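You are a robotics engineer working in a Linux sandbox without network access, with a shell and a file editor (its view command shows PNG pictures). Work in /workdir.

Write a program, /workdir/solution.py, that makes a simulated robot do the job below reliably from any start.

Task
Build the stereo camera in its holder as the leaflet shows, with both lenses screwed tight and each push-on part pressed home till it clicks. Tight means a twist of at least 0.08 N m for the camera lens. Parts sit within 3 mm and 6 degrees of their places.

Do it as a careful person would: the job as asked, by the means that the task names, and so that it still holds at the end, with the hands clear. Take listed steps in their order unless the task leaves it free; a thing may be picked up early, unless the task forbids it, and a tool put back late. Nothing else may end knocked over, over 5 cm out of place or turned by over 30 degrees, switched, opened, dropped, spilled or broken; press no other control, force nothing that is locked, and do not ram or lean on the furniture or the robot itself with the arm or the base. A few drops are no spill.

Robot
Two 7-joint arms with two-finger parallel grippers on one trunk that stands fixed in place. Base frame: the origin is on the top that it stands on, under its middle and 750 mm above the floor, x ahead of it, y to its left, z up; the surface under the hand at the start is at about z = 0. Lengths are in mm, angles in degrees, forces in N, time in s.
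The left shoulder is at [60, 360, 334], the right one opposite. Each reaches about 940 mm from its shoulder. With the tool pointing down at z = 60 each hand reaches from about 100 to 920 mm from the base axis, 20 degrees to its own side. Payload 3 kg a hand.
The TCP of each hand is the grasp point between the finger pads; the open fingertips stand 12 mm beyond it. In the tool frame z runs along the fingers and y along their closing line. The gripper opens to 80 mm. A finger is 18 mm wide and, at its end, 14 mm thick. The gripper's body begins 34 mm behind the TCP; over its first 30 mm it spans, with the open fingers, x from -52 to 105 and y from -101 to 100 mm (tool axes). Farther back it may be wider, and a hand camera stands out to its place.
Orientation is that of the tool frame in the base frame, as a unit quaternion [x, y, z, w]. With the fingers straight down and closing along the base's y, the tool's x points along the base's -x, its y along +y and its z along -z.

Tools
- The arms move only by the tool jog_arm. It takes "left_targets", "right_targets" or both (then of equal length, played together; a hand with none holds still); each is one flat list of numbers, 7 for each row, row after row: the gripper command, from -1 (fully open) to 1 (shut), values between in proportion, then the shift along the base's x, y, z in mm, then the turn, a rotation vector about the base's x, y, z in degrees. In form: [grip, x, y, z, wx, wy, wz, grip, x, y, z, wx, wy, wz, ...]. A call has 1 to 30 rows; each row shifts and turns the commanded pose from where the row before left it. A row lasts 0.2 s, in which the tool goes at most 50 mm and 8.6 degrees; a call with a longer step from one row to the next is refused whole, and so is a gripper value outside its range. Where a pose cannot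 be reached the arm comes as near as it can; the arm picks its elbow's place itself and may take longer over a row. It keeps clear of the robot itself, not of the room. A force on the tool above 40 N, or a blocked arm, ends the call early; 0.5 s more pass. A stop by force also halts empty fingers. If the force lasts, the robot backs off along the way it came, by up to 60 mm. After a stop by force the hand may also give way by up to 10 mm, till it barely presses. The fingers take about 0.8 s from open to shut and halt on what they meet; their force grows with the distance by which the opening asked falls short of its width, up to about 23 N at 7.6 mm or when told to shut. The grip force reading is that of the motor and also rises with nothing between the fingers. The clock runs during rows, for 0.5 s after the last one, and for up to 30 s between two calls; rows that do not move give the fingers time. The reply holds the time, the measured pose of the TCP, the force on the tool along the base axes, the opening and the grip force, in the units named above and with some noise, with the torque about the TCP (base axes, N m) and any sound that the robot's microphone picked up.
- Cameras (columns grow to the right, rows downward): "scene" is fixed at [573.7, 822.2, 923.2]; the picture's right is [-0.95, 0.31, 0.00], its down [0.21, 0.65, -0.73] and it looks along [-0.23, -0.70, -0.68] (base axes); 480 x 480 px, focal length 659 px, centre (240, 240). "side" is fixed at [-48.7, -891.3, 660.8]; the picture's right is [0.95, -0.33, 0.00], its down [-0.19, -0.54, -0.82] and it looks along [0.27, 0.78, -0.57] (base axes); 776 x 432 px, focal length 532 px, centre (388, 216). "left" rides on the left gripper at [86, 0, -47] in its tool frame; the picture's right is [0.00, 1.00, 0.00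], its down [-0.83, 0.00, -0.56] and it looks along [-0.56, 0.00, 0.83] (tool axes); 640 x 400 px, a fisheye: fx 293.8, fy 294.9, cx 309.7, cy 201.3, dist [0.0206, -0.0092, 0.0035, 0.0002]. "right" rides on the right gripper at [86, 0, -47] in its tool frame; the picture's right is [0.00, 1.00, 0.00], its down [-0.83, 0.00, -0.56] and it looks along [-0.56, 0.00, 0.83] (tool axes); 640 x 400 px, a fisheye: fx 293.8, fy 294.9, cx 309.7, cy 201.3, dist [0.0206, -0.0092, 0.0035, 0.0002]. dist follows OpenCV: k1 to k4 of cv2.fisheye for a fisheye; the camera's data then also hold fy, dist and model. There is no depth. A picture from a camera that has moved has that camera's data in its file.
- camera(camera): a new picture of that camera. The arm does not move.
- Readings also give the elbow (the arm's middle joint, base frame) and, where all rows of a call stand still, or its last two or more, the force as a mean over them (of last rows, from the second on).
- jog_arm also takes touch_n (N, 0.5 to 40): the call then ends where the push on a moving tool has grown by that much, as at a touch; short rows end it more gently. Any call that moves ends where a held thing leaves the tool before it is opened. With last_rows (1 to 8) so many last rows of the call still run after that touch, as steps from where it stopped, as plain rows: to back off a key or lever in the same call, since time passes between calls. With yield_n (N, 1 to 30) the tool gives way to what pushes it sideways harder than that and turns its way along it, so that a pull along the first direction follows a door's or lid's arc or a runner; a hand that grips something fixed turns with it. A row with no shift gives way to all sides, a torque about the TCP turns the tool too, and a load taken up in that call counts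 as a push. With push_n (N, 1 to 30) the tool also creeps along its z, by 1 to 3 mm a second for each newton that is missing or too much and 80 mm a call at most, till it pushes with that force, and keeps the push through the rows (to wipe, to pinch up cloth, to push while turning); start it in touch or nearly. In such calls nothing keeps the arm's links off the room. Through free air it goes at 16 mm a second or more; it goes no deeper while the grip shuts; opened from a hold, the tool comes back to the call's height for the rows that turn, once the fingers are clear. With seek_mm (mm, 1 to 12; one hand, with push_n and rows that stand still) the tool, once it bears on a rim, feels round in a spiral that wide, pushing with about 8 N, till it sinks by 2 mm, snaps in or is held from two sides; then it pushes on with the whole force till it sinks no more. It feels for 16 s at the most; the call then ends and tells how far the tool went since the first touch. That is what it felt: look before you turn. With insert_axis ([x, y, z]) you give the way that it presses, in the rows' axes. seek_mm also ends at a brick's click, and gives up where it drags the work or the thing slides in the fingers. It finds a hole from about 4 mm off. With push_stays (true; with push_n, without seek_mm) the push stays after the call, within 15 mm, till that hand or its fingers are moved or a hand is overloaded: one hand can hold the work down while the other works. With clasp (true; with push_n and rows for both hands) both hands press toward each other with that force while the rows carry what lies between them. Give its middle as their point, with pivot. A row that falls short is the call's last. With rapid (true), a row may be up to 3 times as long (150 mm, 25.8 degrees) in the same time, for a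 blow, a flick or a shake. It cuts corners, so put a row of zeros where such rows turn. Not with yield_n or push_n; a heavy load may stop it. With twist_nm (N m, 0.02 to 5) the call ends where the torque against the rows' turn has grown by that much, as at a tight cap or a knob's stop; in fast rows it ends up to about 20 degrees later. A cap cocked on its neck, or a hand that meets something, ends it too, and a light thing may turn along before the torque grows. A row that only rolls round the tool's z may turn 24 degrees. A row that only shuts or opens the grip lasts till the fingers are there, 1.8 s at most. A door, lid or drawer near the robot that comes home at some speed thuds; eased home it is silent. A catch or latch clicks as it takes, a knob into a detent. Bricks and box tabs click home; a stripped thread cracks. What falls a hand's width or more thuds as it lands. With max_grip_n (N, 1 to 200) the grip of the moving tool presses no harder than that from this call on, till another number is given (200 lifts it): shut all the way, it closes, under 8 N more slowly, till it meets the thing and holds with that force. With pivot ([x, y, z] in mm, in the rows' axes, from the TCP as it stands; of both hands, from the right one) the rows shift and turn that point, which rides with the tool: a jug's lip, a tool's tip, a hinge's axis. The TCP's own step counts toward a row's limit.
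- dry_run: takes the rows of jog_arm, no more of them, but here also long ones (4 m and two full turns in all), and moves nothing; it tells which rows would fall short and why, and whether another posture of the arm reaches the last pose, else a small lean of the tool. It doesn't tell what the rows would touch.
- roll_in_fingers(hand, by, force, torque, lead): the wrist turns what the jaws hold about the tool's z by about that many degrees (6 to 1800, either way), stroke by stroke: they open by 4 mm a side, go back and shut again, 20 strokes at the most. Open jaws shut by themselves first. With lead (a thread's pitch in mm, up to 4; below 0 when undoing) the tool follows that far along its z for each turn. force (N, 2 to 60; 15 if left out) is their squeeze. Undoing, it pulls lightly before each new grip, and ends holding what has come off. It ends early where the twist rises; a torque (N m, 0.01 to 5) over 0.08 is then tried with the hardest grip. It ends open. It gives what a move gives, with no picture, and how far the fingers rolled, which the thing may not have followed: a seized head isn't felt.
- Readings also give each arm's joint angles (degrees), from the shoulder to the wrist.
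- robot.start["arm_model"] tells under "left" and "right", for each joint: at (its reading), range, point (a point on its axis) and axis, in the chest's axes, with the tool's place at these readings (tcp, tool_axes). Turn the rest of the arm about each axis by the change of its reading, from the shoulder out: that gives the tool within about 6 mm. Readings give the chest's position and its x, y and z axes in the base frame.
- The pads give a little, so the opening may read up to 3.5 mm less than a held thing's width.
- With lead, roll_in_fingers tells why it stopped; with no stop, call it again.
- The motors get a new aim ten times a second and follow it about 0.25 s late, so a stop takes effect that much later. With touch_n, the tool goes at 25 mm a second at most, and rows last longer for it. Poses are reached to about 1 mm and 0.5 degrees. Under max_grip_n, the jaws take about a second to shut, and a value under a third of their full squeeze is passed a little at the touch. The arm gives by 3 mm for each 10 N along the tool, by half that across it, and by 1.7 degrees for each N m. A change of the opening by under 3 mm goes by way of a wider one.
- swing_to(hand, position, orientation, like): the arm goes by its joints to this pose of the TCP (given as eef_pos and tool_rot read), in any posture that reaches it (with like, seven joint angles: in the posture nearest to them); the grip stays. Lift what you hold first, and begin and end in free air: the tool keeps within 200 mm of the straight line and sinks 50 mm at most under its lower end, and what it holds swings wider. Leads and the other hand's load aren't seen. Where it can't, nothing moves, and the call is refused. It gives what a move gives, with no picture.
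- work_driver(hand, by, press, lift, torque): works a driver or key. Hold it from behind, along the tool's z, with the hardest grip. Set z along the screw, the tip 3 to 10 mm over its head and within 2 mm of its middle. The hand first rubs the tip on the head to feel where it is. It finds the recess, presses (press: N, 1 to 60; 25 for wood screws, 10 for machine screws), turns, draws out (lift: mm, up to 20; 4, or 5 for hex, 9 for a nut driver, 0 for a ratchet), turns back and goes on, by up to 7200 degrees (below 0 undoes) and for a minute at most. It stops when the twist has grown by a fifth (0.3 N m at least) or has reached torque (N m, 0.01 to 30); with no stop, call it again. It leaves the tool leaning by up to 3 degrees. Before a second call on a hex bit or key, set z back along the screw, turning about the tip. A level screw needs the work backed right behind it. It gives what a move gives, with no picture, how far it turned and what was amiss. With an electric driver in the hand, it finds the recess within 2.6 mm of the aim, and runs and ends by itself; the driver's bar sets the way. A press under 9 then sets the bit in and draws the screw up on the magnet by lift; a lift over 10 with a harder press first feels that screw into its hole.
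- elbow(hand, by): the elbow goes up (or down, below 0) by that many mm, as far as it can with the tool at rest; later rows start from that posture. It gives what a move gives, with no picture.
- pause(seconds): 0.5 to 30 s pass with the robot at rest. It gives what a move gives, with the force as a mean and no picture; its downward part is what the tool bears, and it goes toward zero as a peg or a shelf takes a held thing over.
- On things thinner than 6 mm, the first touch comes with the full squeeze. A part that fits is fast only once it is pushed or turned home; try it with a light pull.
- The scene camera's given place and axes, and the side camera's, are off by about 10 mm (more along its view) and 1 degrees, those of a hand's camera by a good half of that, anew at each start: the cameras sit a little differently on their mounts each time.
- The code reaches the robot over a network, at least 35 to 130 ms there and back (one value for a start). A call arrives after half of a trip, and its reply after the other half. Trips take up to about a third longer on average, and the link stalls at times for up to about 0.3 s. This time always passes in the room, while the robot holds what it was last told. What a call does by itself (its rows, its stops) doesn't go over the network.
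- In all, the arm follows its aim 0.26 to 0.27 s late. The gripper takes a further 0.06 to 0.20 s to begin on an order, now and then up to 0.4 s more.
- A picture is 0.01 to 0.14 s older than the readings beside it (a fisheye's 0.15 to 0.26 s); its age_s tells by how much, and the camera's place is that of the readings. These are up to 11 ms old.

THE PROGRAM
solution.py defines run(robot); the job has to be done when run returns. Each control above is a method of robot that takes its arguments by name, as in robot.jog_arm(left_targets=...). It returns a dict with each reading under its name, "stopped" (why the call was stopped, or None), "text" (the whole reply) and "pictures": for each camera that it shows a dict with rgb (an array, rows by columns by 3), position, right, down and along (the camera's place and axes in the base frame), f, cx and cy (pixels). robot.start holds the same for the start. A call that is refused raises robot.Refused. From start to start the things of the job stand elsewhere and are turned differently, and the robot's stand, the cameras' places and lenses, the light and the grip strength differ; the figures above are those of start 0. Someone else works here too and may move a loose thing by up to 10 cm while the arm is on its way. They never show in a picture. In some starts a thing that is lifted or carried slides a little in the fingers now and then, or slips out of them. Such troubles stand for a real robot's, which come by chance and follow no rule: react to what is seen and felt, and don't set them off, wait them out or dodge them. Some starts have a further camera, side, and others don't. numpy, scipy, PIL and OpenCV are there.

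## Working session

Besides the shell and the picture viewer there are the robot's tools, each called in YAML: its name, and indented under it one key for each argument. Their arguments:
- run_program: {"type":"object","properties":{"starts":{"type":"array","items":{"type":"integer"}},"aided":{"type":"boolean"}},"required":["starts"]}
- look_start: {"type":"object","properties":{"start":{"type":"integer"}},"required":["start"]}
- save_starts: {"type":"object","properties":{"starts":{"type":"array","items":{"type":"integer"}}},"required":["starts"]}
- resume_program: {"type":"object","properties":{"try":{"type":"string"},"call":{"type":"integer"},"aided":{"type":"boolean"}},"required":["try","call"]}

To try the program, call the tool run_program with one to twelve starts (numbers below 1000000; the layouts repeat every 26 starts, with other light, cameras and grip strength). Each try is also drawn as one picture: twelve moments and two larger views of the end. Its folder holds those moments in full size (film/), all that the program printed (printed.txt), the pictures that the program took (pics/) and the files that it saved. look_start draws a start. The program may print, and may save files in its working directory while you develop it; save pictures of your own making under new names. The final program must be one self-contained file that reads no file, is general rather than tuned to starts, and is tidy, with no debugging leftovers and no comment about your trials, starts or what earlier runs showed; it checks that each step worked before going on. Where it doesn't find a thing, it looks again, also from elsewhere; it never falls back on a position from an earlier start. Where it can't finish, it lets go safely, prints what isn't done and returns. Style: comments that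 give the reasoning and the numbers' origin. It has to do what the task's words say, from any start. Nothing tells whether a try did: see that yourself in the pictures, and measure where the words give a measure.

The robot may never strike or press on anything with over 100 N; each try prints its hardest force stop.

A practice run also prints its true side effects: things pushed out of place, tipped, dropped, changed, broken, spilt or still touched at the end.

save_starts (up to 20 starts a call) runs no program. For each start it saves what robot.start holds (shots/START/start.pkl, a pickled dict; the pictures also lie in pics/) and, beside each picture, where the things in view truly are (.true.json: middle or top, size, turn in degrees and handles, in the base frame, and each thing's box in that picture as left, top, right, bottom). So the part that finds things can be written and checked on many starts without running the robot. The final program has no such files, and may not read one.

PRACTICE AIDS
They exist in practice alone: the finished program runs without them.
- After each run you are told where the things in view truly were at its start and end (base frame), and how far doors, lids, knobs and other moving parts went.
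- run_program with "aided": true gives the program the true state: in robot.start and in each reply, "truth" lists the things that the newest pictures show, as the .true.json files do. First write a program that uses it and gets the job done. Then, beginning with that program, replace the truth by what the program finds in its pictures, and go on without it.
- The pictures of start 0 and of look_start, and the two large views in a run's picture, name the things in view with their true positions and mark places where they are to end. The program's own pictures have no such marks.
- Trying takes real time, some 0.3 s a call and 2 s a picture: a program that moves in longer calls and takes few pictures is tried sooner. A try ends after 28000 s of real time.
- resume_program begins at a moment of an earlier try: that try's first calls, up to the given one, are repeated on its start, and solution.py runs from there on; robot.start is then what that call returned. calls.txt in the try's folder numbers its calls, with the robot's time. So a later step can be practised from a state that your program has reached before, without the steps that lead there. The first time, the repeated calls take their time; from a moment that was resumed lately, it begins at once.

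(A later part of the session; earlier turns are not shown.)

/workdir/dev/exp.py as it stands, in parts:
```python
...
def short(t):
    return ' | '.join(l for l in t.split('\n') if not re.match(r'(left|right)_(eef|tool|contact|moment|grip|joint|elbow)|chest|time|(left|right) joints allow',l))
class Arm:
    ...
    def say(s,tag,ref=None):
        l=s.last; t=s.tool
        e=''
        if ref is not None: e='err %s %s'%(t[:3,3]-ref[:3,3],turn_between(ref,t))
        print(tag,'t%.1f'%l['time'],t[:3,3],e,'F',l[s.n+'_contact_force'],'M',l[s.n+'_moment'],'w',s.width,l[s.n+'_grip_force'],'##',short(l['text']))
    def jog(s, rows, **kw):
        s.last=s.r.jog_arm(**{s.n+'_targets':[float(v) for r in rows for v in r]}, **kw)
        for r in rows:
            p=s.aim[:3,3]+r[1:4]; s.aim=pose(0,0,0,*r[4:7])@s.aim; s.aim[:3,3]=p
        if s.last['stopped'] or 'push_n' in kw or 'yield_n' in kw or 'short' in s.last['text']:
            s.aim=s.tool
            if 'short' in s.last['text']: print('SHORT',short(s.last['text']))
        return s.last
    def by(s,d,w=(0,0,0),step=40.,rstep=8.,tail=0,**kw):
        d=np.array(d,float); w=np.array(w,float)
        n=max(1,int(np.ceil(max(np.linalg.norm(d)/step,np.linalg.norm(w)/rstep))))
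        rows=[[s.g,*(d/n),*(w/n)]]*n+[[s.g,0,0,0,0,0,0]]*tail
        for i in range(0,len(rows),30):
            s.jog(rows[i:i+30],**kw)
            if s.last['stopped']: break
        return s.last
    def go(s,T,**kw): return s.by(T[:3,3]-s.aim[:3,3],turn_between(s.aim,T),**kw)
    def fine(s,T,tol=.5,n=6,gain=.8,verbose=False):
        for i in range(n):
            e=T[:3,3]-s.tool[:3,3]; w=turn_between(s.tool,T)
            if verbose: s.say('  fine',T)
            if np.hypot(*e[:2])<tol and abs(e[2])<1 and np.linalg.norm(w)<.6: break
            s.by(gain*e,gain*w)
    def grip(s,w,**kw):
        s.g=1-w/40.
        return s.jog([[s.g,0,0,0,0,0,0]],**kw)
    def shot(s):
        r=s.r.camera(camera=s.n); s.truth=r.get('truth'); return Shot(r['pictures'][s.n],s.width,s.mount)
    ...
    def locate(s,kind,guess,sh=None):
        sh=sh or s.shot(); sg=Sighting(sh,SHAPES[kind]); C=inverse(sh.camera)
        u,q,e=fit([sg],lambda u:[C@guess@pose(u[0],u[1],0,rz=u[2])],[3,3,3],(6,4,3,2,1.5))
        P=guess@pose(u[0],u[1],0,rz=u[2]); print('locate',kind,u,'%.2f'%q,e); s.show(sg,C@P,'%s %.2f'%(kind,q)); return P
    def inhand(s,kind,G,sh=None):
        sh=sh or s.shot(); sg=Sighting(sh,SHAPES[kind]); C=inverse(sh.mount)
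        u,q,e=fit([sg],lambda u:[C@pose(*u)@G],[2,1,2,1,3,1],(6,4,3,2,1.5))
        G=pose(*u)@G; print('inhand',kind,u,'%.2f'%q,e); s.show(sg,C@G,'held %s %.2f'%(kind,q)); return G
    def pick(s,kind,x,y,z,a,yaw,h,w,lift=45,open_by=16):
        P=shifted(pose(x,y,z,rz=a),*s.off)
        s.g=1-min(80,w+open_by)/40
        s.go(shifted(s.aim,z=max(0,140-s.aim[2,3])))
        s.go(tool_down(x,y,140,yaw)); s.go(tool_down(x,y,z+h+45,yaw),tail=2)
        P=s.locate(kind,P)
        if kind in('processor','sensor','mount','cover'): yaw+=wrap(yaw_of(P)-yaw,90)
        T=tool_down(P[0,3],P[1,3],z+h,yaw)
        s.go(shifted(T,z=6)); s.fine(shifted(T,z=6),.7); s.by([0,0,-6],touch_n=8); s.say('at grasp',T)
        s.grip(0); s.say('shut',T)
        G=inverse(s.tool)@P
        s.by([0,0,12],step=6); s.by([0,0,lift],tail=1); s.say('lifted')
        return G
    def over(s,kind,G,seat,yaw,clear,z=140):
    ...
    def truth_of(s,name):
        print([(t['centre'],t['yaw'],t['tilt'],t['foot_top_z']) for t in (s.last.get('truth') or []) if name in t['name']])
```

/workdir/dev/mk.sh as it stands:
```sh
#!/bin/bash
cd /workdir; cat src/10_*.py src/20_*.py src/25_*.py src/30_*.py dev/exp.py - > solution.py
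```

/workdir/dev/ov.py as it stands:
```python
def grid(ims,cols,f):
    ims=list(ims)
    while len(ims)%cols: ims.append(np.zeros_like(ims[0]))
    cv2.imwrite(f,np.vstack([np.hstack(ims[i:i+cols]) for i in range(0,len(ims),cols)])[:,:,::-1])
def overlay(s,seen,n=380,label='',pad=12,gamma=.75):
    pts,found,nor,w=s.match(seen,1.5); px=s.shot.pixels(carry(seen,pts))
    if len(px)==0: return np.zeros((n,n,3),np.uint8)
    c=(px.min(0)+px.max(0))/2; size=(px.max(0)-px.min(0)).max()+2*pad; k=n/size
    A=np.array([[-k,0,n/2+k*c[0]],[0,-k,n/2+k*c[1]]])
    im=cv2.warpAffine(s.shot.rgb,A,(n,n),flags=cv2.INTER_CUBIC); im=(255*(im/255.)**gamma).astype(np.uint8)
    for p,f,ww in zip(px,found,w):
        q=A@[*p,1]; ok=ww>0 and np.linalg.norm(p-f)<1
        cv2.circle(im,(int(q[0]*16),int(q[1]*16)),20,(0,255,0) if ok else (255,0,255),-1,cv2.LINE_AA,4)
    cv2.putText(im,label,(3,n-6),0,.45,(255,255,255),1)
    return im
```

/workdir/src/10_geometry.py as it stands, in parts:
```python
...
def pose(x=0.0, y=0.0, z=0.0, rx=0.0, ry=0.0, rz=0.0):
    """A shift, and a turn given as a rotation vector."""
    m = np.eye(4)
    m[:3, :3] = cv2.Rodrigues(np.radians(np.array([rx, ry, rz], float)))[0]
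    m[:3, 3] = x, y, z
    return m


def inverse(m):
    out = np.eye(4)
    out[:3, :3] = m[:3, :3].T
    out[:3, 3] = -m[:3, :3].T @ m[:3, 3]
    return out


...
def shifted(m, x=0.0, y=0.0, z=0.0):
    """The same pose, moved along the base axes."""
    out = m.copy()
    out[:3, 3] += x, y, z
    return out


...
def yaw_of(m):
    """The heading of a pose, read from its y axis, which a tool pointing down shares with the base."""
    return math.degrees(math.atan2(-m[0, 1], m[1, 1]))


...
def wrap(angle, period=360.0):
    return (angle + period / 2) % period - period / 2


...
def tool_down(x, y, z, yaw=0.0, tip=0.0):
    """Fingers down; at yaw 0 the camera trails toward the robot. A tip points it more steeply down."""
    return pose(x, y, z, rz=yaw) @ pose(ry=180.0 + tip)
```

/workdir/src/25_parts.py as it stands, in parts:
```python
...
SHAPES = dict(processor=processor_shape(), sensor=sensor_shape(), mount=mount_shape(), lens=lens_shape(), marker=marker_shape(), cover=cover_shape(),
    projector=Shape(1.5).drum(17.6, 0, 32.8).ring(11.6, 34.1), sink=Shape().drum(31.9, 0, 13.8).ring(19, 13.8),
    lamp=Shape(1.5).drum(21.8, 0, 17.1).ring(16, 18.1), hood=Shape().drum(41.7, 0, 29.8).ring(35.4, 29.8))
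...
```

View /workdir/runs/008_start0/film.png

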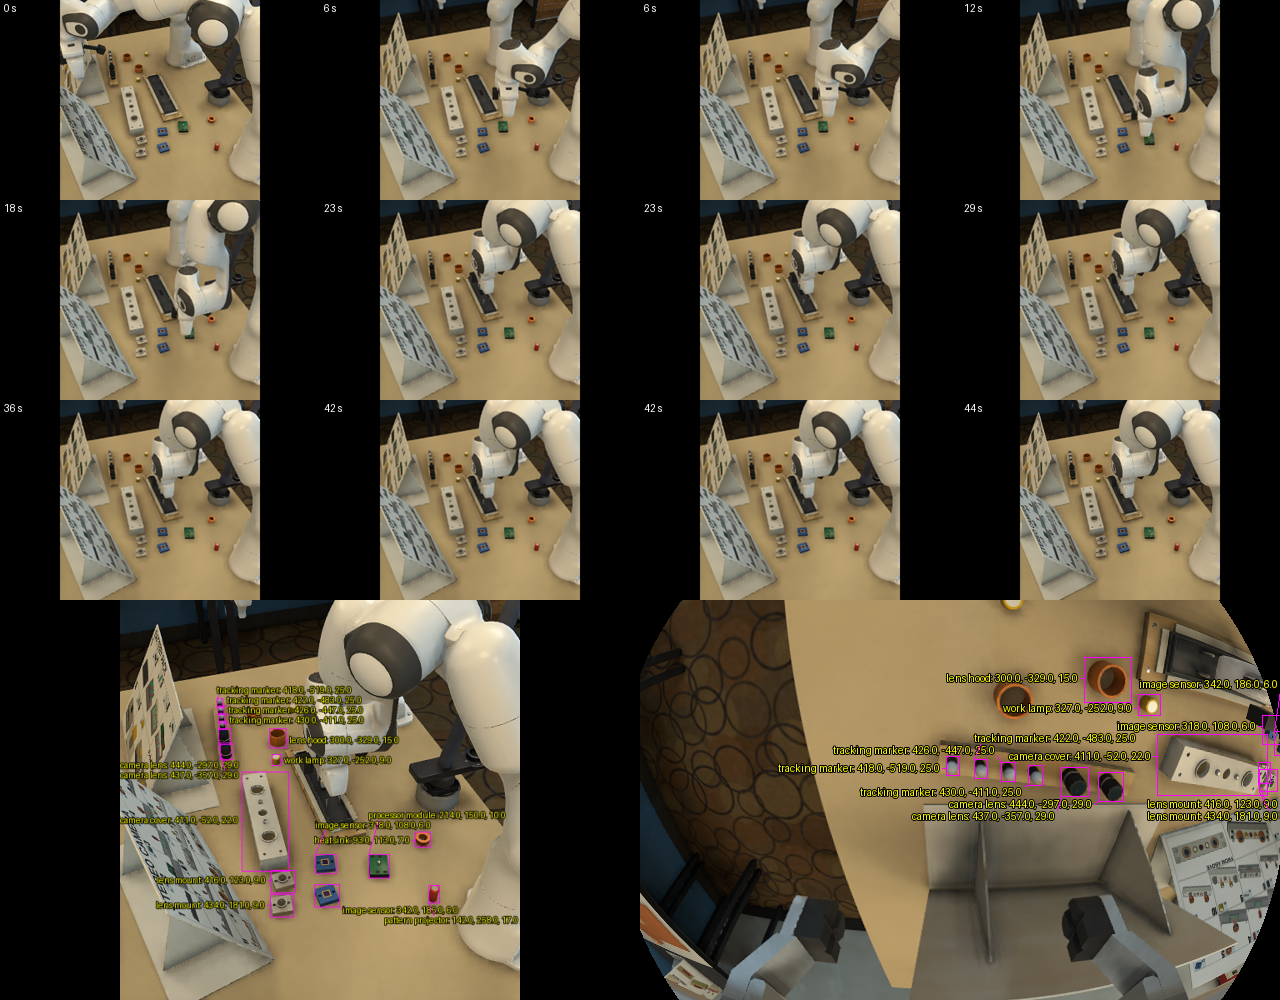

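```bash
cd /workdir; ls -la runs/008_start0 runs/008_start0/film runs/008_start0/pics; tail -30 solution.py; cat dev/mont.py
```

```text
runs/008_start0:
total 1716
drwxr-xr-x 4 agent agent    4096 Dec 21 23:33 .
drwxr-xr-x 8 agent agent    4096 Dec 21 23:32 ..
-rw-r--r-- 1 agent agent     664 Jan  1  1970 calls.txt
drwxr-xr-x 2 agent agent    4096 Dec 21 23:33 film
-rw-r--r-- 1 agent agent 1120939 Jan  1  1970 film.png
-rw-r--r-- 1 agent agent  582826 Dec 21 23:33 ov.png
drwxr-xr-x 2 agent agent    4096 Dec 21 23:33 pics
-rw-r--r-- 1 agent agent    3843 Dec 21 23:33 printed.txt
-rw-r--r-- 1 agent agent   24474 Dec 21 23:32 solution.py

runs/008_start0/film:
total 2484
drwxr-xr-x 2 agent agent   4096 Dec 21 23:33 .
drwxr-xr-x 4 agent agent   4096 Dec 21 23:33 ..
-rw-r--r-- 1 agent agent 229036 Jan  1  1970 00_0s.png
-rw-r--r-- 1 agent agent 208024 Jan  1  1970 01_6s.png
-rw-r--r-- 1 agent agent 208024 Jan  1  1970 02_6s.png
-rw-r--r-- 1 agent agent 205524 Jan  1  1970 03_12s.png
-rw-r--r-- 1 agent agent 205294 Jan  1  1970 04_18s.png
-rw-r--r-- 1 agent agent 204397 Jan  1  1970 05_23s.png
-rw-r--r-- 1 agent agent 204397 Jan  1  1970 06_23s.png
-rw-r--r-- 1 agent agent 204749 Jan  1  1970 07_29s.png
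-rw-r--r-- 1 agent agent 204979 Jan  1  1970 08_36s.png
-rw-r--r-- 1 agent agent 204831 Jan  1  1970 09_42s.png
-rw-r--r-- 1 agent agent 204831 Jan  1  1970 10_42s.png
-rw-r--r-- 1 agent agent 227669 Jan  1  1970 11_44s.png

runs/008_start0/pics:
total 2652
drwxr-xr-x 2 agent agent   4096 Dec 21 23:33 .
drwxr-xr-x 4 agent agent   4096 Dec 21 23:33 ..
-rw-r--r-- 1 agent agent    269 Jan  1  1970 000_left.json
-rw-r--r-- 1 agent agent 349279 Jan  1  1970 000_left.png
-rw-r--r-- 1 agent agent    271 Jan  1  1970 000_right.json
-rw-r--r-- 1 agent agent 324766 Jan  1  1970 000_right.png
-rw-r--r-- 1 agent agent    195 Jan  1  1970 000_scene.json
-rw-r--r-- 1 agent agent 320764 Jan  1  1970 000_scene.png
-rw-r--r-- 1 agent agent    196 Jan  1  1970 000_side.json
-rw-r--r-- 1 agent agent 458204 Jan  1  1970 000_side.png
-rw-r--r-- 1 agent agent    273 Jan  1  1970 007_left.json
-rw-r--r-- 1 agent agent 304325 Jan  1  1970 007_left.png
-rw-r--r-- 1 agent agent    271 Jan  1  1970 021_left.json
-rw-r--r-- 1 agent agent 305445 Jan  1  1970 021_left.png
-rw-r--r-- 1 agent agent    274 Jan  1  1970 026_left.json
-rw-r--r-- 1 agent agent 298394 Jan  1  1970 026_left.png
-rw-r--r-- 1 agent agent    271 Jan  1  1970 045_left.json
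-rw-r--r-- 1 agent agent 296255 Jan  1  1970 045_left.png
        G=inverse(s.tool)@P
        s.by([0,0,12],step=6); s.by([0,0,lift],tail=1); s.say('lifted')
        return G
    def over(s,kind,G,seat,yaw,clear,z=140):
        "returns tool pose at the seat"
        def target(G):
            P=s.H@pose(*seat)
            T=P@inverse(G)
            d=wrap(yaw-yaw_of(T),360)
            if kind in('processor','sensor','mount','cover'): d=180*round(d/180)
            return P@pose(rz=d)@inverse(G)
        T=target(G)
        s.go(shifted(s.aim,z=max(0,z-s.aim[2,3]))); s.go(shifted(T,z=z-T[2,3])); s.go(shifted(T,z=clear+12),tail=2)
        G=s.inhand(kind,G); T=target(G)
        s.go(shifted(T,z=clear+5)); s.fine(shifted(T,z=clear+5),.6,verbose=True);  s.by([0,0,-3]); s.fine(shifted(T,z=clear+2),.5,verbose=True)
        return T,G
    def truth_of(s,name):
        print([(t['centre'],t['yaw'],t['tilt'],t['foot_top_z']) for t in (s.last.get('truth') or []) if name in t['name']])
def run(robot):
    L=Arm(robot,'left'); R=Arm(robot,'right')
    L.go(tool_down(430,0,400)); L.go(tool_down(330,50,250))
    G=L.pick('processor',225,110.6,0,-107.5,-17.5,14.5,54)
    G=L.inhand('processor',G)
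    T,G=L.over('processor',G,(0,0,20),0,6.5)
    L.by([0,0,-12],step=2,touch_n=4); L.say('touch',T)
    L.jog([[1,0,0,0,0,0,0]]*10,push_n=8); L.say('push8',T)
    L.jog([[1,0,0,0,0,0,0]]*10,push_n=14); L.say('push14',T)
    L.jog([[1,0,0,0,0,0,0]]*10,push_n=20); L.say('push20',T)
    L.jog([[1,0,0,0,0,0,0]]*10,push_n=28); L.say('push28',T)
    L.inhand('processor',G); L.truth_of('proc')
import sys,cv2,numpy as np,glob
# mont.py out scale cols rot files...
out,sc,cols,rot=sys.argv[1],float(sys.argv[2]),int(sys.argv[3]),int(sys.argv[4])
ims=[]
for f in sys.argv[5:]:
    im=cv2.imread(f)
    if rot: im=im[::-1,::-1].copy()
    im=cv2.resize(im,None,fx=sc,fy=sc,interpolation=cv2.INTER_CUBIC if sc>1 else cv2.INTER_AREA)
    cv2.putText(im,f.split('/')[-1][:-4],(5,18),0,0.55,(0,255,255),1)
    ims.append(im)
h=max(i.shape[0] for i in ims); w=max(i.shape[1] for i in ims)
ims=[cv2.copyMakeBorder(i,0,h-i.shape[0],0,w-i.shape[1],0) for i in ims]
while len(ims)%cols: ims.append(np.zeros_like(ims[0]))
cv2.imwrite(out,np.vstack([np.hstack(ims[i:i+cols]) for i in range(0,len(ims),cols)]))
```

```bash
cd /workdir; python dev/mont.py v/m.png 1.2 3 0 runs/008_start0/film/00_0s.png runs/008_start0/film/01_6s.png runs/008_start0/film/03_12s.png
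```

```text
(no output)
```

View /workdir/v/m.png

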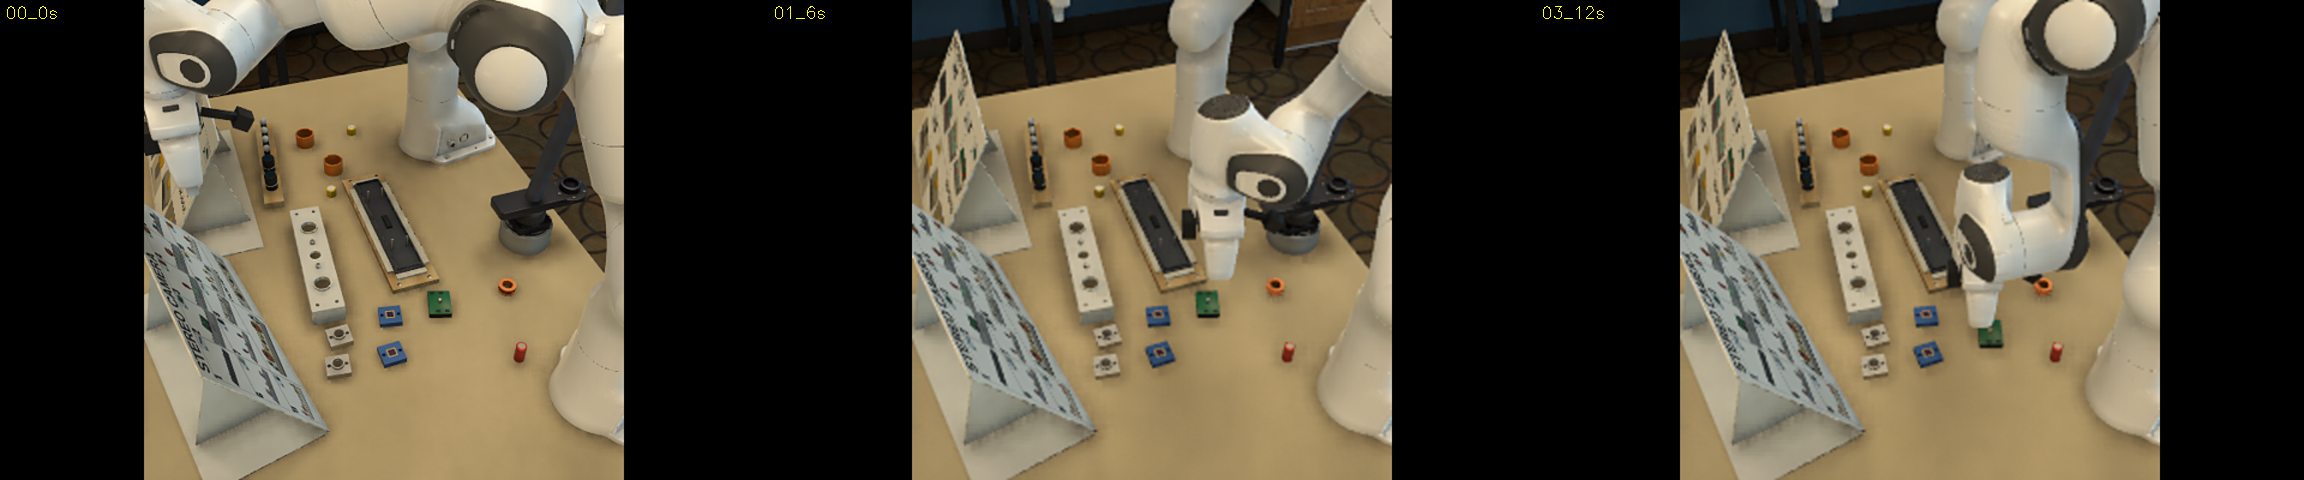

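```bash
cd /workdir; python - <<'E'
import json
d=json.load(open('shots/0/pics/000_scene.true.json')) if __import__('os').path.exists('shots/0/pics/000_scene.true.json') else None
import glob; print(glob.glob('shots/0/*')+glob.glob('shots/0/*/*'))
seen={}
for f in glob.glob('shots/0/**/*.true.json',recursive=True):
    d=json.load(open(f))
    for t in (d if isinstance(d,list) else d['things']):
        seen[(t['name'],tuple(t['centre']))]=t
for k,t in sorted(seen.items()): print(t['name'],t['centre'],t['yaw'],t['size'])
print(t)
E
```

```text
['shots/0/start.pkl', 'shots/0/pics', 'shots/0/pics/000_scene.png', 'shots/0/pics/000_left.json', 'shots/0/pics/000_left.png', 'shots/0/pics/000_side.true.json', 'shots/0/pics/000_scene.json', 'shots/0/pics/000_scene.true.json', 'shots/0/pics/000_right.true.json', 'shots/0/pics/000_right.png', 'shots/0/pics/000_left.true.json', 'shots/0/pics/000_side.json', 'shots/0/pics/000_right.json', 'shots/0/pics/000_side.png']
camera cover [411.0, -52.0, 22.0] -95.0 [270.0, 58.0, 43.0]
camera lens [437.0, -357.0, 29.0] -97.0 [26.0, 26.0, 42.0]
camera lens [444.0, -297.0, 29.0] -97.0 [26.0, 26.0, 42.0]
heat sink [93.0, 113.0, 7.0] -83.0 [32.0, 32.0, 14.0]
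image sensor [318.0, 108.0, 6.0] -102.0 [38.0, 40.0, 11.0]
image sensor [342.0, 186.0, 6.0] -89.0 [38.0, 40.0, 11.0]
lens hood [300.0, -329.0, 15.0] -84.0 [42.0, 42.0, 30.0]
lens mount [416.0, 123.0, 9.0] -89.0 [38.0, 40.0, 17.0]
lens mount [434.0, 181.0, 9.0] -98.0 [38.0, 40.0, 17.0]
pattern projector [142.0, 258.0, 17.0] -117.0 [18.0, 18.0, 34.0]
processor module [226.0, 110.0, 10.0] -108.0 [54.0, 40.0, 20.0]
tracking marker [418.0, -519.0, 25.0] -97.0 [16.0, 16.0, 37.0]
tracking marker [422.0, -483.0, 25.0] -97.0 [16.0, 16.0, 37.0]
tracking marker [426.0, -447.0, 25.0] -97.0 [16.0, 16.0, 37.0]
tracking marker [430.0, -411.0, 25.0] -97.0 [16.0, 16.0, 37.0]
work lamp [327.0, -252.0, 9.0] -98.0 [22.0, 22.0, 18.0]
{'name': 'work lamp', 'centre': [327.0, -252.0, 9.0], 'size': [22.0, 22.0, 18.0], 'yaw': -98.0, 'tilt': 0, 'foot_top_z': [0.0, 18.0], 'box': [93, -111, 141, -71]}
```

```bash
cd /workdir; python - <<'E'
s=open('dev/exp.py').read()
i=s.index("    def pick(s"); j=s.index("    def over(s")
s=s[:i]+'''    def pick(s,kind,x,y,z,yaw,h,w,lift=45,open_by=16,hover=45,zc=140,maxg=200):
        s.g=1-min(80,w+open_by)/40
        s.go(shifted(s.aim,z=max(0,zc-s.aim[2,3])))
        s.go(tool_down(x,y,zc,yaw))
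        for k in range(3):
            s.go(tool_down(x,y,z+h+hover,yaw),tail=2)
            sh=s.shot()
            t=min([t for t in s.truth if NAMES[kind] in t['name']],key=lambda t:np.hypot(t['centre'][0]-x,t['centre'][1]-y))
            far=np.hypot(t['centre'][0]-x,t['centre'][1]-y); x,y=t['centre'][:2]
            if far<8: break
            print('moved',far)
        P=shifted(pose(x,y,z,rz=t['yaw']),*s.off)
        P=s.locate(kind,P,sh)
        if kind in('processor','sensor','mount','cover'): yaw+=wrap(yaw_of(P)-yaw,90)
        T=tool_down(P[0,3],P[1,3],z+h,yaw)
        top=min(SHAPES[kind].points[:,2].max()+16-h,hover)
        s.go(shifted(T,z=top)); s.fine(shifted(T,z=top),.8); s.by([0,0,-top],touch_n=8); s.say('at grasp',T)
        s.grip(0,max_grip_n=maxg); s.say('shut',T)
        G=inverse(s.tool)@P
        s.by([0,0,12],step=6); s.by([0,0,lift],tail=1); s.say('lifted')
        return G
    def push(s,n,T=None,rows=8,**kw):
        s.jog([[s.g,0,0,0,0,0,0]]*rows,push_n=n,**kw); s.say('push%g'%n,T)
    def release(s,w,up=60):
        s.grip(w); s.aim=s.tool; s.by([0,0,up],tail=1)
'''+s[j:]
s=s.replace("IMS=[]","IMS=[]\nNAMES=dict(processor='processor',projector='projector',sink='sink',sensor='sensor',mount='mount',lens='camera lens',cover='cover',lamp='lamp',hood='hood',marker='marker')")
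s=s.replace("chest|time|","chest|time|right_mean|stops so far|").replace("s.fine(shifted(T,z=clear+5),.6,verbose=True)","s.fine(shifted(T,z=clear+5),.8)").replace("s.fine(shifted(T,z=clear+2),.5,verbose=True)","s.fine(shifted(T,z=clear+2),.5); s.say('over',T)")
open('dev/exp.py','w').write(s)
E
dev/mk.sh <<'E'
def run(robot):
    L=Arm(robot,'left'); R=Arm(robot,'right')
    L.go(tool_down(430,0,400)); L.go(tool_down(330,50,250))
    G=L.pick('processor',225,110.6,0,-17.5,14.5,54)
    G=L.inhand('processor',G)
    T,G=L.over('processor',G,(0,0,20),0,6.5)
    L.by([0,0,-12],step=2,touch_n=3); L.say('touch',T)
    for n in (5,8,11,14,18,22,26,30): L.push(n,T,rows=6)
    L.inhand('processor',G); L.truth_of('proc')
    L.release(70); L.shot(); L.truth_of('proc')
E
```

```text
(no output)
```

run_program:
  starts: [0]
  aided: true

```text
start 0: the program ran to its end; ended at 45 s after 37 calls; force stops 0; side effects: none; picture: runs/009_start0/film.png
truly, at the start (base frame, mm): heat sink middle [93.0, 113.0, 7.0], turned -83.0 degrees; image sensor middle [318.0, 108.0, 6.0], turned -102.0 degrees; lens mount middle [416.0, 123.0, 9.0], turned -89.0 degrees; image sensor middle [342.0, 186.0, 6.0], turned -89.0 degrees; lens mount middle [434.0, 181.0, 9.0], turned -98.0 degrees; tracking marker middle [430.0, -411.0, 25.0], turned -97.0 degrees; tracking marker middle [426.0, -447.0, 25.0], turned -97.0 degrees; tracking marker middle [422.0, -483.0, 25.0], turned -97.0 degrees; tracking marker middle [418.0, -519.0, 25.0], turned -97.0 degrees; processor module middle [226.0, 110.0, 10.0], turned -108.0 degrees; pattern projector middle [142.0, 258.0, 17.0], turned -117.0 degrees; camera lens middle [444.0, -297.0, 29.0], turned -97.0 degrees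; camera lens middle [437.0, -357.0, 29.0], turned -97.0 degrees; camera cover middle [411.0, -52.0, 22.0], turned -95.0 degrees; lens hood middle [300.0, -329.0, 15.0], turned -84.0 degrees; work lamp middle [327.0, -252.0, 9.0], turned -98.0 degrees
truly, at the end (base frame, mm): heat sink middle [93.0, 113.0, 7.0], turned -83.0 degrees; image sensor middle [318.0, 108.0, 6.0], turned -102.0 degrees; lens mount middle [416.0, 123.0, 9.0], turned -89.0 degrees; image sensor middle [342.0, 186.0, 6.0], turned -89.0 degrees; lens mount middle [434.0, 181.0, 9.0], turned -98.0 degrees; tracking marker middle [430.0, -411.0, 25.0], turned -97.0 degrees; tracking marker middle [426.0, -447.0, 25.0], turned -97.0 degrees; tracking marker middle [422.0, -483.0, 25.0], turned -97.0 degrees; tracking marker middle [418.0, -519.0, 25.0], turned -97.0 degrees; processor module middle [250.0, -110.0, 30.0], turned -90.0 degrees; pattern projector middle [142.0, 258.0, 17.0], turned -117.0 degrees; camera lens middle [444.0, -297.0, 29.0], turned -97.0 degrees; camera lens middle [437.0, -357.0, 29.0], turned -97.0 degrees; camera cover middle [411.0, -52.0, 22.0], turned -95.0 degrees; lens hood middle [300.0, -329.0, 15.0], turned -84.0 degrees; work lamp middle [327.0, -252.0, 9.0], turned -98.0 degrees
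1  108.67  15.92] err [-0.25 -2.    1.42] [ 0.    0.   -0.11] F [-0.1, 0.4, 0.3] M [-0.04, -0.01, 0.0] w 53.7 22.9 ## left_mean force: [0.05, 0.01, 0.39]
lifted t15.1 [226.   111.07  70.52]  F [-0.5, -0.2, -0.2] M [-0.01, 0.02, -0.05] w 53.7 22.7 ## 
inhand processor [ 0.15 -1.94  0.09 -0.   -0.5  -0.01] 0.83 [0.16 0.07 0.11 0.25 0.2  0.29]
inhand processor [ 0.38 -0.03 -0.21  0.13 -0.05  0.43] 0.78 [0.19 0.08 0.12 0.29 0.2  0.36]
over t25.7 [ 250.2  -109.53   44.92] err [-0.28  0.32  9.13] [-0.01 -0.1  -0.02] F [0.6, -0.2, -1.0] M [0.0, -0.02, -0.04] w 53.7 22.6 ## 
touch t27.6 [ 250.1  -109.73   36.12] err [-0.38  0.12  0.33] [-0.13 -0.21 -0.02] F [0.1, 0.6, -1.8] M [-0.08, -0.08, -0.02] w 53.7 22.8 ## heard: snap | stopped in row 6 (left hand): the force on the tool changed by as much as was asked; the commanded pose now lies on the row's line, as far along as the tool got
push5 t29.4 [ 250.5  -109.93   36.02] err [ 0.02 -0.08  0.23] [-0.13 -0.1  -0.13] F [-1.9, 2.9, 5.4] M [-0.03, -0.19, 0.0] w 53.7 22.5 ## left_mean force: [-1.57, 2.86, 4.94]
push8 t31.2 [ 250.6  -109.93   36.02] err [ 0.12 -0.08  0.23] [-0.13 -0.1  -0.13] F [-2.9, 4.4, 7.1] M [-0.04, -0.17, -0.02] w 53.7 23.0 ## left_mean force: [-1.85, 3.87, 7.03]
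push11 t33.0 [ 250.5  -109.93   35.92] err [ 0.02 -0.08  0.13] [-0.01 -0.1  -0.13] F [-0.5, 3.5, 10.3] M [0.06, -0.2, -0.04] w 53.7 23.0 ## left_mean force: [-0.15, 3.9, 10.1]
push14 t34.8 [ 250.5  -109.93   35.92] err [ 0.02 -0.08  0.13] [-0.01 -0.1  -0.13] F [-1.3, 5.9, 16.0] M [0.09, -0.13, -0.11] w 53.7 22.8 ## left_mean force: [-0.43, 5.21, 13.64]
push18 t36.6 [ 250.6  -110.03   35.92] err [ 0.12 -0.18  0.13] [-0.01 -0.1  -0.25] F [-1.2, 6.7, 17.5] M [0.1, -0.07, -0.02] w 53.7 22.4 ## left_mean force: [-1.15, 6.45, 17.51]
push22 t38.4 [ 250.6  -110.03   35.92] err [ 0.12 -0.18  0.13] [-0.01 -0.1  -0.25] F [-2.0, 9.4, 22.7] M [0.13, -0.06, -0.06] w 53.7 23.5 ## left_mean force: [-1.68, 8.02, 21.14]
push26 t40.2 [ 250.6  -110.03   35.82] err [ 0.12 -0.18  0.03] [ 0.1  -0.1  -0.13] F [-1.9, 9.0, 26.1] M [0.15, -0.04, -0.05] w 53.7 22.8 ## left_mean force: [-2.12, 9.2, 25.54]
push30 t42.0 [ 250.8  -110.23   34.02] err [ 0.32 -0.38 -1.77] [ 0.1   0.02 -0.02] F [-2.0, 10.3, 26.7] M [0.21, 0.03, 0.02] w 53.7 22.8 ## left_mean force: [-2.28, 9.94, 27.7]
inhand processor [ 1.45  0.02 -2.5   0.05  0.15 -0.36] 0.73 [0.24 0.08 0.14 0.27 0.2  0.36]
[([250.0, -110.0, 30.0], -90.0, 0, [20.0, 40.0])]
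[([250.0, -110.0, 30.0], -90.0, 0, [20.0, 40.0])]
```

```bash
cd /workdir; head -5 runs/009_start0/printed.txt | cut -c1-250; dev/mk.sh <<'E'
def run(robot):
    L=Arm(robot,'left'); R=Arm(robot,'right')
    L.go(tool_down(300,0,200)); L.go(tool_down(380,450,330))
    R.go(tool_down(300,-300,300,30)); R.go(tool_down(220,100,250,60))
    G=R.pick('projector',142,258,0,90,24,18)
    G=R.inhand('projector',G)
    R.go(shifted(R.aim,z=60)); R.go(tool_down(220,100,160,60))
    T,G=R.over('projector',G,(0,0,31.5),45,9)
    R.by([0,0,-16],step=1,touch_n=3); R.say('touch',T)
    for n in (3,6,10,15): R.push(n,T,rows=6)
    R.inhand('projector',G); R.truth_of('projector')
    R.release(36); R.shot(); R.truth_of('projector')
    R.go(tool_down(250,-200,200,0)); R.go(tool_down(300,-450,300,0))
    L.go(tool_down(300,150,200))
    G=L.pick('sink',93,113,0,-90,14,32)
    G=L.inhand('sink',G)
    T,G=L.over('sink',G,(0,0,31.5),-45,35)
    L.by([0,0,-42],step=2,touch_n=3); L.say('touch',T)
    for n in (3,6,10,15): L.push(n,T,rows=6)
    L.inhand('sink',G); L.truth_of('sink')
    L.release(48); L.shot(); L.truth_of('sink')
E
```

```text
locate processor [-0.44 -0.82  0.39] 0.96 [0.06 0.07 0.2 ]
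at grasp t11.1 [225.1  108.57  15.82] err [-0.25 -2.1   1.32] [-0.11  0.02 -0.11] F [-0.3, 0.4, 0.1] M [-0.03, 0.02, 0.03] w 70.1 0.0 ## 
shut t12.8 [225.1  108.67  15.92] err [-0.25 -2.    1.42] [ 0.    0.   -0.11] F [-0.1, 0.4, 0.3] M [-0.04, -0.01, 0.0] w 53.7 22.9 ## left_mean force: [0.05, 0.01, 0.39]
lifted t15.1 [226.   111.07  70.52]  F [-0.5, -0.2, -0.2] M [-0.01, 0.02, -0.05] w 53.7 22.7 ## 
inhand processor [ 0.15 -1.94  0.09 -0.   -0.5  -0.01] 0.83 [0.16 0.07 0.11 0.25 0.2  0.29]
```

resume_program:
  try: "009_start0"
  call: 37
  aided: true

```text
start 0: the program ran to its end; ended at 149 s after 88 calls; force stops 0; side effects: none; picture: runs/010_start0/film.png
truly, at the start (base frame, mm): heat sink middle [93.0, 113.0, 7.0], turned -83.0 degrees; image sensor middle [318.0, 108.0, 6.0], turned -102.0 degrees; lens mount middle [416.0, 123.0, 9.0], turned -89.0 degrees; image sensor middle [342.0, 186.0, 6.0], turned -89.0 degrees; lens mount middle [434.0, 181.0, 9.0], turned -98.0 degrees; tracking marker middle [430.0, -411.0, 25.0], turned -97.0 degrees; tracking marker middle [426.0, -447.0, 25.0], turned -97.0 degrees; tracking marker middle [422.0, -483.0, 25.0], turned -97.0 degrees; tracking marker middle [418.0, -519.0, 25.0], turned -97.0 degrees; processor module middle [226.0, 110.0, 10.0], turned -108.0 degrees; pattern projector middle [142.0, 258.0, 17.0], turned -117.0 degrees; camera lens middle [444.0, -297.0, 29.0], turned -97.0 degrees; camera lens middle [437.0, -357.0, 29.0], turned -97.0 degrees; camera cover middle [411.0, -52.0, 22.0], turned -95.0 degrees; lens hood middle [300.0, -329.0, 15.0], turned -84.0 degrees; work lamp middle [327.0, -252.0, 9.0], turned -98.0 degrees
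truly, at the end (base frame, mm): heat sink middle [180.0, -54.0, 7.0], turned -104.0 degrees; image sensor middle [318.0, 108.0, 6.0], turned -102.0 degrees; lens mount middle [416.0, 123.0, 9.0], turned -89.0 degrees; image sensor middle [342.0, 186.0, 6.0], turned -89.0 degrees; lens mount middle [434.0, 181.0, 9.0], turned -98.0 degrees; tracking marker middle [430.0, -411.0, 25.0], turned -97.0 degrees; tracking marker middle [426.0, -447.0, 25.0], turned -97.0 degrees; tracking marker middle [422.0, -483.0, 25.0], turned -97.0 degrees; tracking marker middle [418.0, -519.0, 25.0], turned -97.0 degrees; processor module middle [250.0, -109.0, 30.0], turned -90.0 degrees; pattern projector middle [142.0, 258.0, 17.0], turned -117.0 degrees; camera lens middle [444.0, -297.0, 29.0], turned -97.0 degrees; camera lens middle [437.0, -357.0, 29.0], turned -97.0 degrees; camera cover middle [411.0, -52.0, 22.0], turned -95.0 degrees; lens hood middle [300.0, -329.0, 15.0], turned -84.0 degrees; work lamp middle [327.0, -252.0, 9.0], turned -98.0 degrees
5.0 degrees)
SHORT left hand out of reach, approached as far as the arm can: row 1 (row 1: the arm would meet the other arm; short by 31.0 mm and 5.0 degrees)
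SHORT left hand out of reach, approached as far as the arm can: row 1 (row 1: the arm would meet the other arm; short by 29.0 mm and 5.0 degrees)
SHORT left hand out of reach, approached as far as the arm can: row 1 (row 1: the arm would meet the other arm; short by 27.0 mm and 5.0 degrees)
SHORT left hand out of reach, approached as far as the arm can: row 1 (row 1: the arm would meet the other arm; short by 28.0 mm and 5.0 degrees)
SHORT left hand out of reach, approached as far as the arm can: row 1 (row 1: the arm would meet the other arm; short by 28.0 mm and 5.0 degrees)
SHORT left hand out of reach, approached as far as the arm can: row 1 (row 1: the arm would meet the other arm; short by 29.0 mm and 5.0 degrees)
SHORT left hand out of reach, approached as far as the arm can: row 1 (row 1: the arm would meet the other arm; short by 30.0 mm and 5.0 degrees)
SHORT left hand out of reach, approached as far as the arm can: row 1 (row 1: the arm would meet the other arm; short by 29.0 mm and 5.0 degrees)
over t134.1 [208.3  -51.13  89.52] err [-40.8   58.28  44.55] [ -0.01   0.1  -11.82] F [-0.3, -0.3, 0.0] M [0.01, 0.03, -0.03] w 31.4 23.2 ## left hand out of reach, approached as far as the arm can: row 1 (row 1: the arm would meet the other arm; short by 29.0 mm and 5.0 degrees)
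touch t138.9 [206.1  -51.43  47.42] err [-43.    57.98   2.45] [  0.1    0.06 -11.31] F [0.1, -0.4, -0.6] M [0.01, 0.0, 0.01] w 31.4 22.4 ## 
push3 t140.7 [206.4  -51.73  41.92] err [-42.7   57.68  -3.05] [  0.1    0.06 -11.31] F [-0.2, 0.0, -0.2] M [-0.02, 0.0, -0.02] w 31.4 23.8 ## left_mean force: [0.06, 0.1, -0.3]
push6 t142.5 [206.4  -51.93  38.92] err [-42.7   57.48  -6.05] [  0.07  -0.3  -11.31] F [1.3, 0.3, 5.7] M [0.0, -0.13, 0.03] w 31.4 22.7 ## left_mean force: [0.2, 1.34, 4.46]
push10 t144.4 [206.4  -51.93  38.82] err [-42.7   57.48  -6.15] [  0.03  -0.41 -11.2 ] F [0.4, 1.5, 8.7] M [0.08, -0.16, 0.06] w 31.4 22.9 ## left_mean force: [0.31, 1.99, 8.71]
push15 t146.2 [206.4  -51.93  38.72] err [-42.7   57.48  -6.25] [  0.09  -0.56 -11.31] F [-1.4, 0.4, 14.0] M [0.1, -0.3, 0.04] w 31.4 23.1 ## left_mean force: [-0.93, 1.2, 14.3]
inhand sink [ 0.1  -0.01 -0.05 -0.11 -0.04  0.  ] 0.95 [0.34 0.08 0.19 0.37 0.31 1.  ]
[([207.0, -53.0, 32.0], -49.0, 1, [25.0, 39.0])]
[([180.0, -54.0, 7.0], -104.0, 180, [0.0, 14.0])]
```

```bash
cd /workdir; cut -c1-300 runs/010_start0/printed.txt | head -40
```

```text
SHORT right hand out of reach, approached as far as the arm can: row 5 (row 5: the arm would meet the other arm; short by 16.0 mm and 2.0 degrees)
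SHORT right hand out of reach, approached as far as the arm can: row 1 (row 1: the arm would meet the other arm; short by 34.0 mm and 2.0 degrees)
locate projector [-0.09 -0.53  0.  ] 0.97 [0.14 0.11 3.  ]
SHORT right hand out of reach, approached as far as the arm can: row 1 (row 1: the arm would meet the other arm; short by 30.0 mm and 2.0 degrees)
SHORT right hand out of reach, approached as far as the arm can: row 1 (row 1: the arm would meet the other arm; short by 32.0 mm and 2.0 degrees)
SHORT right hand out of reach, approached as far as the arm can: row 1 (row 1: the arm would meet the other arm; short by 31.0 mm and 2.0 degrees)
SHORT right hand out of reach, approached as far as the arm can: row 1 (row 1: the arm would meet the other arm; short by 32.0 mm and 2.0 degrees)
SHORT right hand out of reach, approached as far as the arm can: row 1 (row 1: the arm would meet the other arm; short by 34.0 mm and 2.0 degrees)
SHORT right hand out of reach, approached as far as the arm can: row 1 (row 1: the arm would meet the other arm; short by 32.0 mm and 2.0 degrees)
SHORT right hand out of reach, approached as far as the arm can: row 1 (row 1: the arm would meet the other arm; short by 33.0 mm and 2.0 degrees)
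at grasp t66.3 [162.3  222.5  137.23] err [ 19.47 -37.17 113.23] [-0.08 -0.08 -7.22] F [-0.4, 0.0, 0.2] M [0.01, 0.01, -0.04] w 34.1 0.1 ## 
shut t67.6 [162.2  222.4  137.13] err [ 19.37 -37.27 113.13] [-0.08 -0.08 -7.22] F [-0.7, -0.2, -0.3] M [0.0, -0.01, -0.01] w 0.0 16.9 ## left_mean force: [0.19, 0.01, 0.16]
SHORT right hand out of reach, approached as far as the arm can: row 2 (row 2: the arm would meet the other arm; short by 22.0 mm and 0.0 degrees)
lifted t69.6 [164.   222.8  170.03]  F [-0.2, 0.0, -1.3] M [0.0, 0.0, -0.01] w 0.0 16.9 ## right hand out of reach, approached as far as the arm can: row 2 (row 2: the arm would meet the other arm; short by 22.0 mm and 0.0 degrees)
inhand projector [ 0.01  0.17 -0.01 -0.43  0.19 -0.1 ] 0.20 [1.93 0.93 1.88 0.45 0.86 0.97]
SHORT right hand out of reach, approached as far as the arm can: row 1 (row 1: the arm would meet the other arm; short by 30.0 mm and 0.0 degrees)
inhand projector [-0.28 -0.13  0.01  0.35  0.11  0.11] 0.33 [1.71 0.86 1.45 0.47 0.78 0.94]
over t82.4 [ 243.1  -149.7   179.73] err [-0.05  0.32 11.1 ] [-0.07 -0.23 -0.08] F [-0.2, -0.1, 0.4] M [0.01, -0.06, 0.0] w 0.0 17.3 ## 
touch t86.2 [ 243.5  -150.4   165.23] err [ 0.35 -0.38 -3.4 ] [-0.01 -0.08 -0.08] F [0.0, -0.6, 0.2] M [0.01, 0.01, 0.0] w 0.0 17.7 ## 
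push3 t88.0 [ 243.3  -150.7   159.73] err [ 0.15 -0.68 -8.9 ] [-0.01 -0.08 -0.08] F [-0.2, 0.0, 0.6] M [0.03, -0.02, -0.02] w 0.0 17.3 ## left_mean force: [-0.13, 0.01, -0.09]
push6 t89.8 [ 243.4  -150.7   147.73] err [  0.25  -0.68 -20.9 ] [-0.01 -0.08 -0.08] F [-0.4, -0.7, -0.2] M [-0.04, 0.02, -0.03] w 0.0 17.3 ## left_mean force: [-0.32, -0.12, -0.05]
push10 t91.6 [ 243.7  -150.3   129.93] err [  0.55  -0.28 -38.7 ] [-0.01 -0.08 -0.08] F [0.8, -0.9, -0.7] M [0.0, 0.02, 0.02] w 0.0 17.3 ## left_mean force: [0.07, -0.07, 0.05]
push15 t93.4 [ 243.7  -150.6   102.73] err [  0.55  -0.58 -65.9 ] [-0.01 -0.08 -0.08] F [-0.1, 0.2, -0.8] M [-0.02, 0.0, 0.03] w 0.0 16.9 ## left_mean force: [-0.14, -0.15, 0.08]
inhand projector [-0.09  0.19 -0.21  0.   -1.32 -0.11] 0.31 [1.75 0.85 1.49 0.46 0.79 0.94]
[([142.0, 258.0, 17.0], -117.0, 0, [0.0, 34.0])]
[([142.0, 258.0, 17.0], -117.0, 0, [0.0, 34.0])]
SHORT right hand out of reach, approached as far as the arm can: row 1 (row 1: joint 2, 4 at its end (1 is at the shoulder); short by 20.0 mm and 0.0 degrees)
SHORT left hand out of reach, approached as far as the arm can: row 10 (row 10: joint 2, 4 at its end (1 is at the shoulder); short by 19.0 mm and 8.0 degrees)
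SHORT left hand out of reach, approached as far as the arm can: row 1 (row 1: joint 2, 4 at its end (1 is at the shoulder); short by 26.0 mm and 5.0 degrees)
locate sink [-0.44 -0.86  0.  ] 0.95 [0.1 0.1 3. ]
SHORT left hand out of reach, approached as far as the arm can: row 1 (row 1: joint 2, 4 at its end (1 is at the shoulder); short by 21.0 mm and 3.0 degrees)
at grasp t113.8 [ 92.7  114.47  13.52] err [ 0.61  1.14 -0.48] [0.   0.   0.16] F [1.3, -1.3, 0.2] M [0.0, -0.02, -0.04] w 48.5 0.1 ## 
shut t115.0 [ 92.6  114.47  13.62] err [ 0.51  1.14 -0.38] [0.   0.   0.16] F [0.0, 0.5, -0.1] M [0.01, 0.0, 0.02] w 31.4 22.7 ## left_mean force: [-0.05, -0.08, 0.23]
lifted t117.2 [ 92.2  112.27  69.82]  F [0.4, 0.6, -1.1] M [0.04, 0.0, -0.01] w 31.4 22.8 ## 
inhand sink [ 0.37  0.5  -0.09  0.06  0.21 -0.01] 0.98 [0.32 0.08 0.18 0.35 0.3  1.  ]
SHORT left hand out of reach, approached as far as the arm can: row 1 (row 1: joint 4 at its end (1 is at the shoulder); short by 20.0 mm and 0.0 degrees)
SHORT left hand out of reach, approached as far as the arm can: row 1 (row 1: the arm would meet the robot's body; short by 12.0 mm and 2.0 degrees)
SHORT left hand out of reach, approached as far as the arm can: row 5 (row 5: the arm would meet the other arm; short by 21.0 mm and 4.0 degrees)
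inhand sink [ 0.12  0.06 -0.06 -0.02  0.   -0.  ] 1.00 [0.32 0.08 0.18 0.34 0.3  1.  ]
SHORT left hand out of reach, approached as far as the arm can: row 1 (row 1: the arm would meet the other arm; short by 11.0 mm and 2.0 degrees)
```

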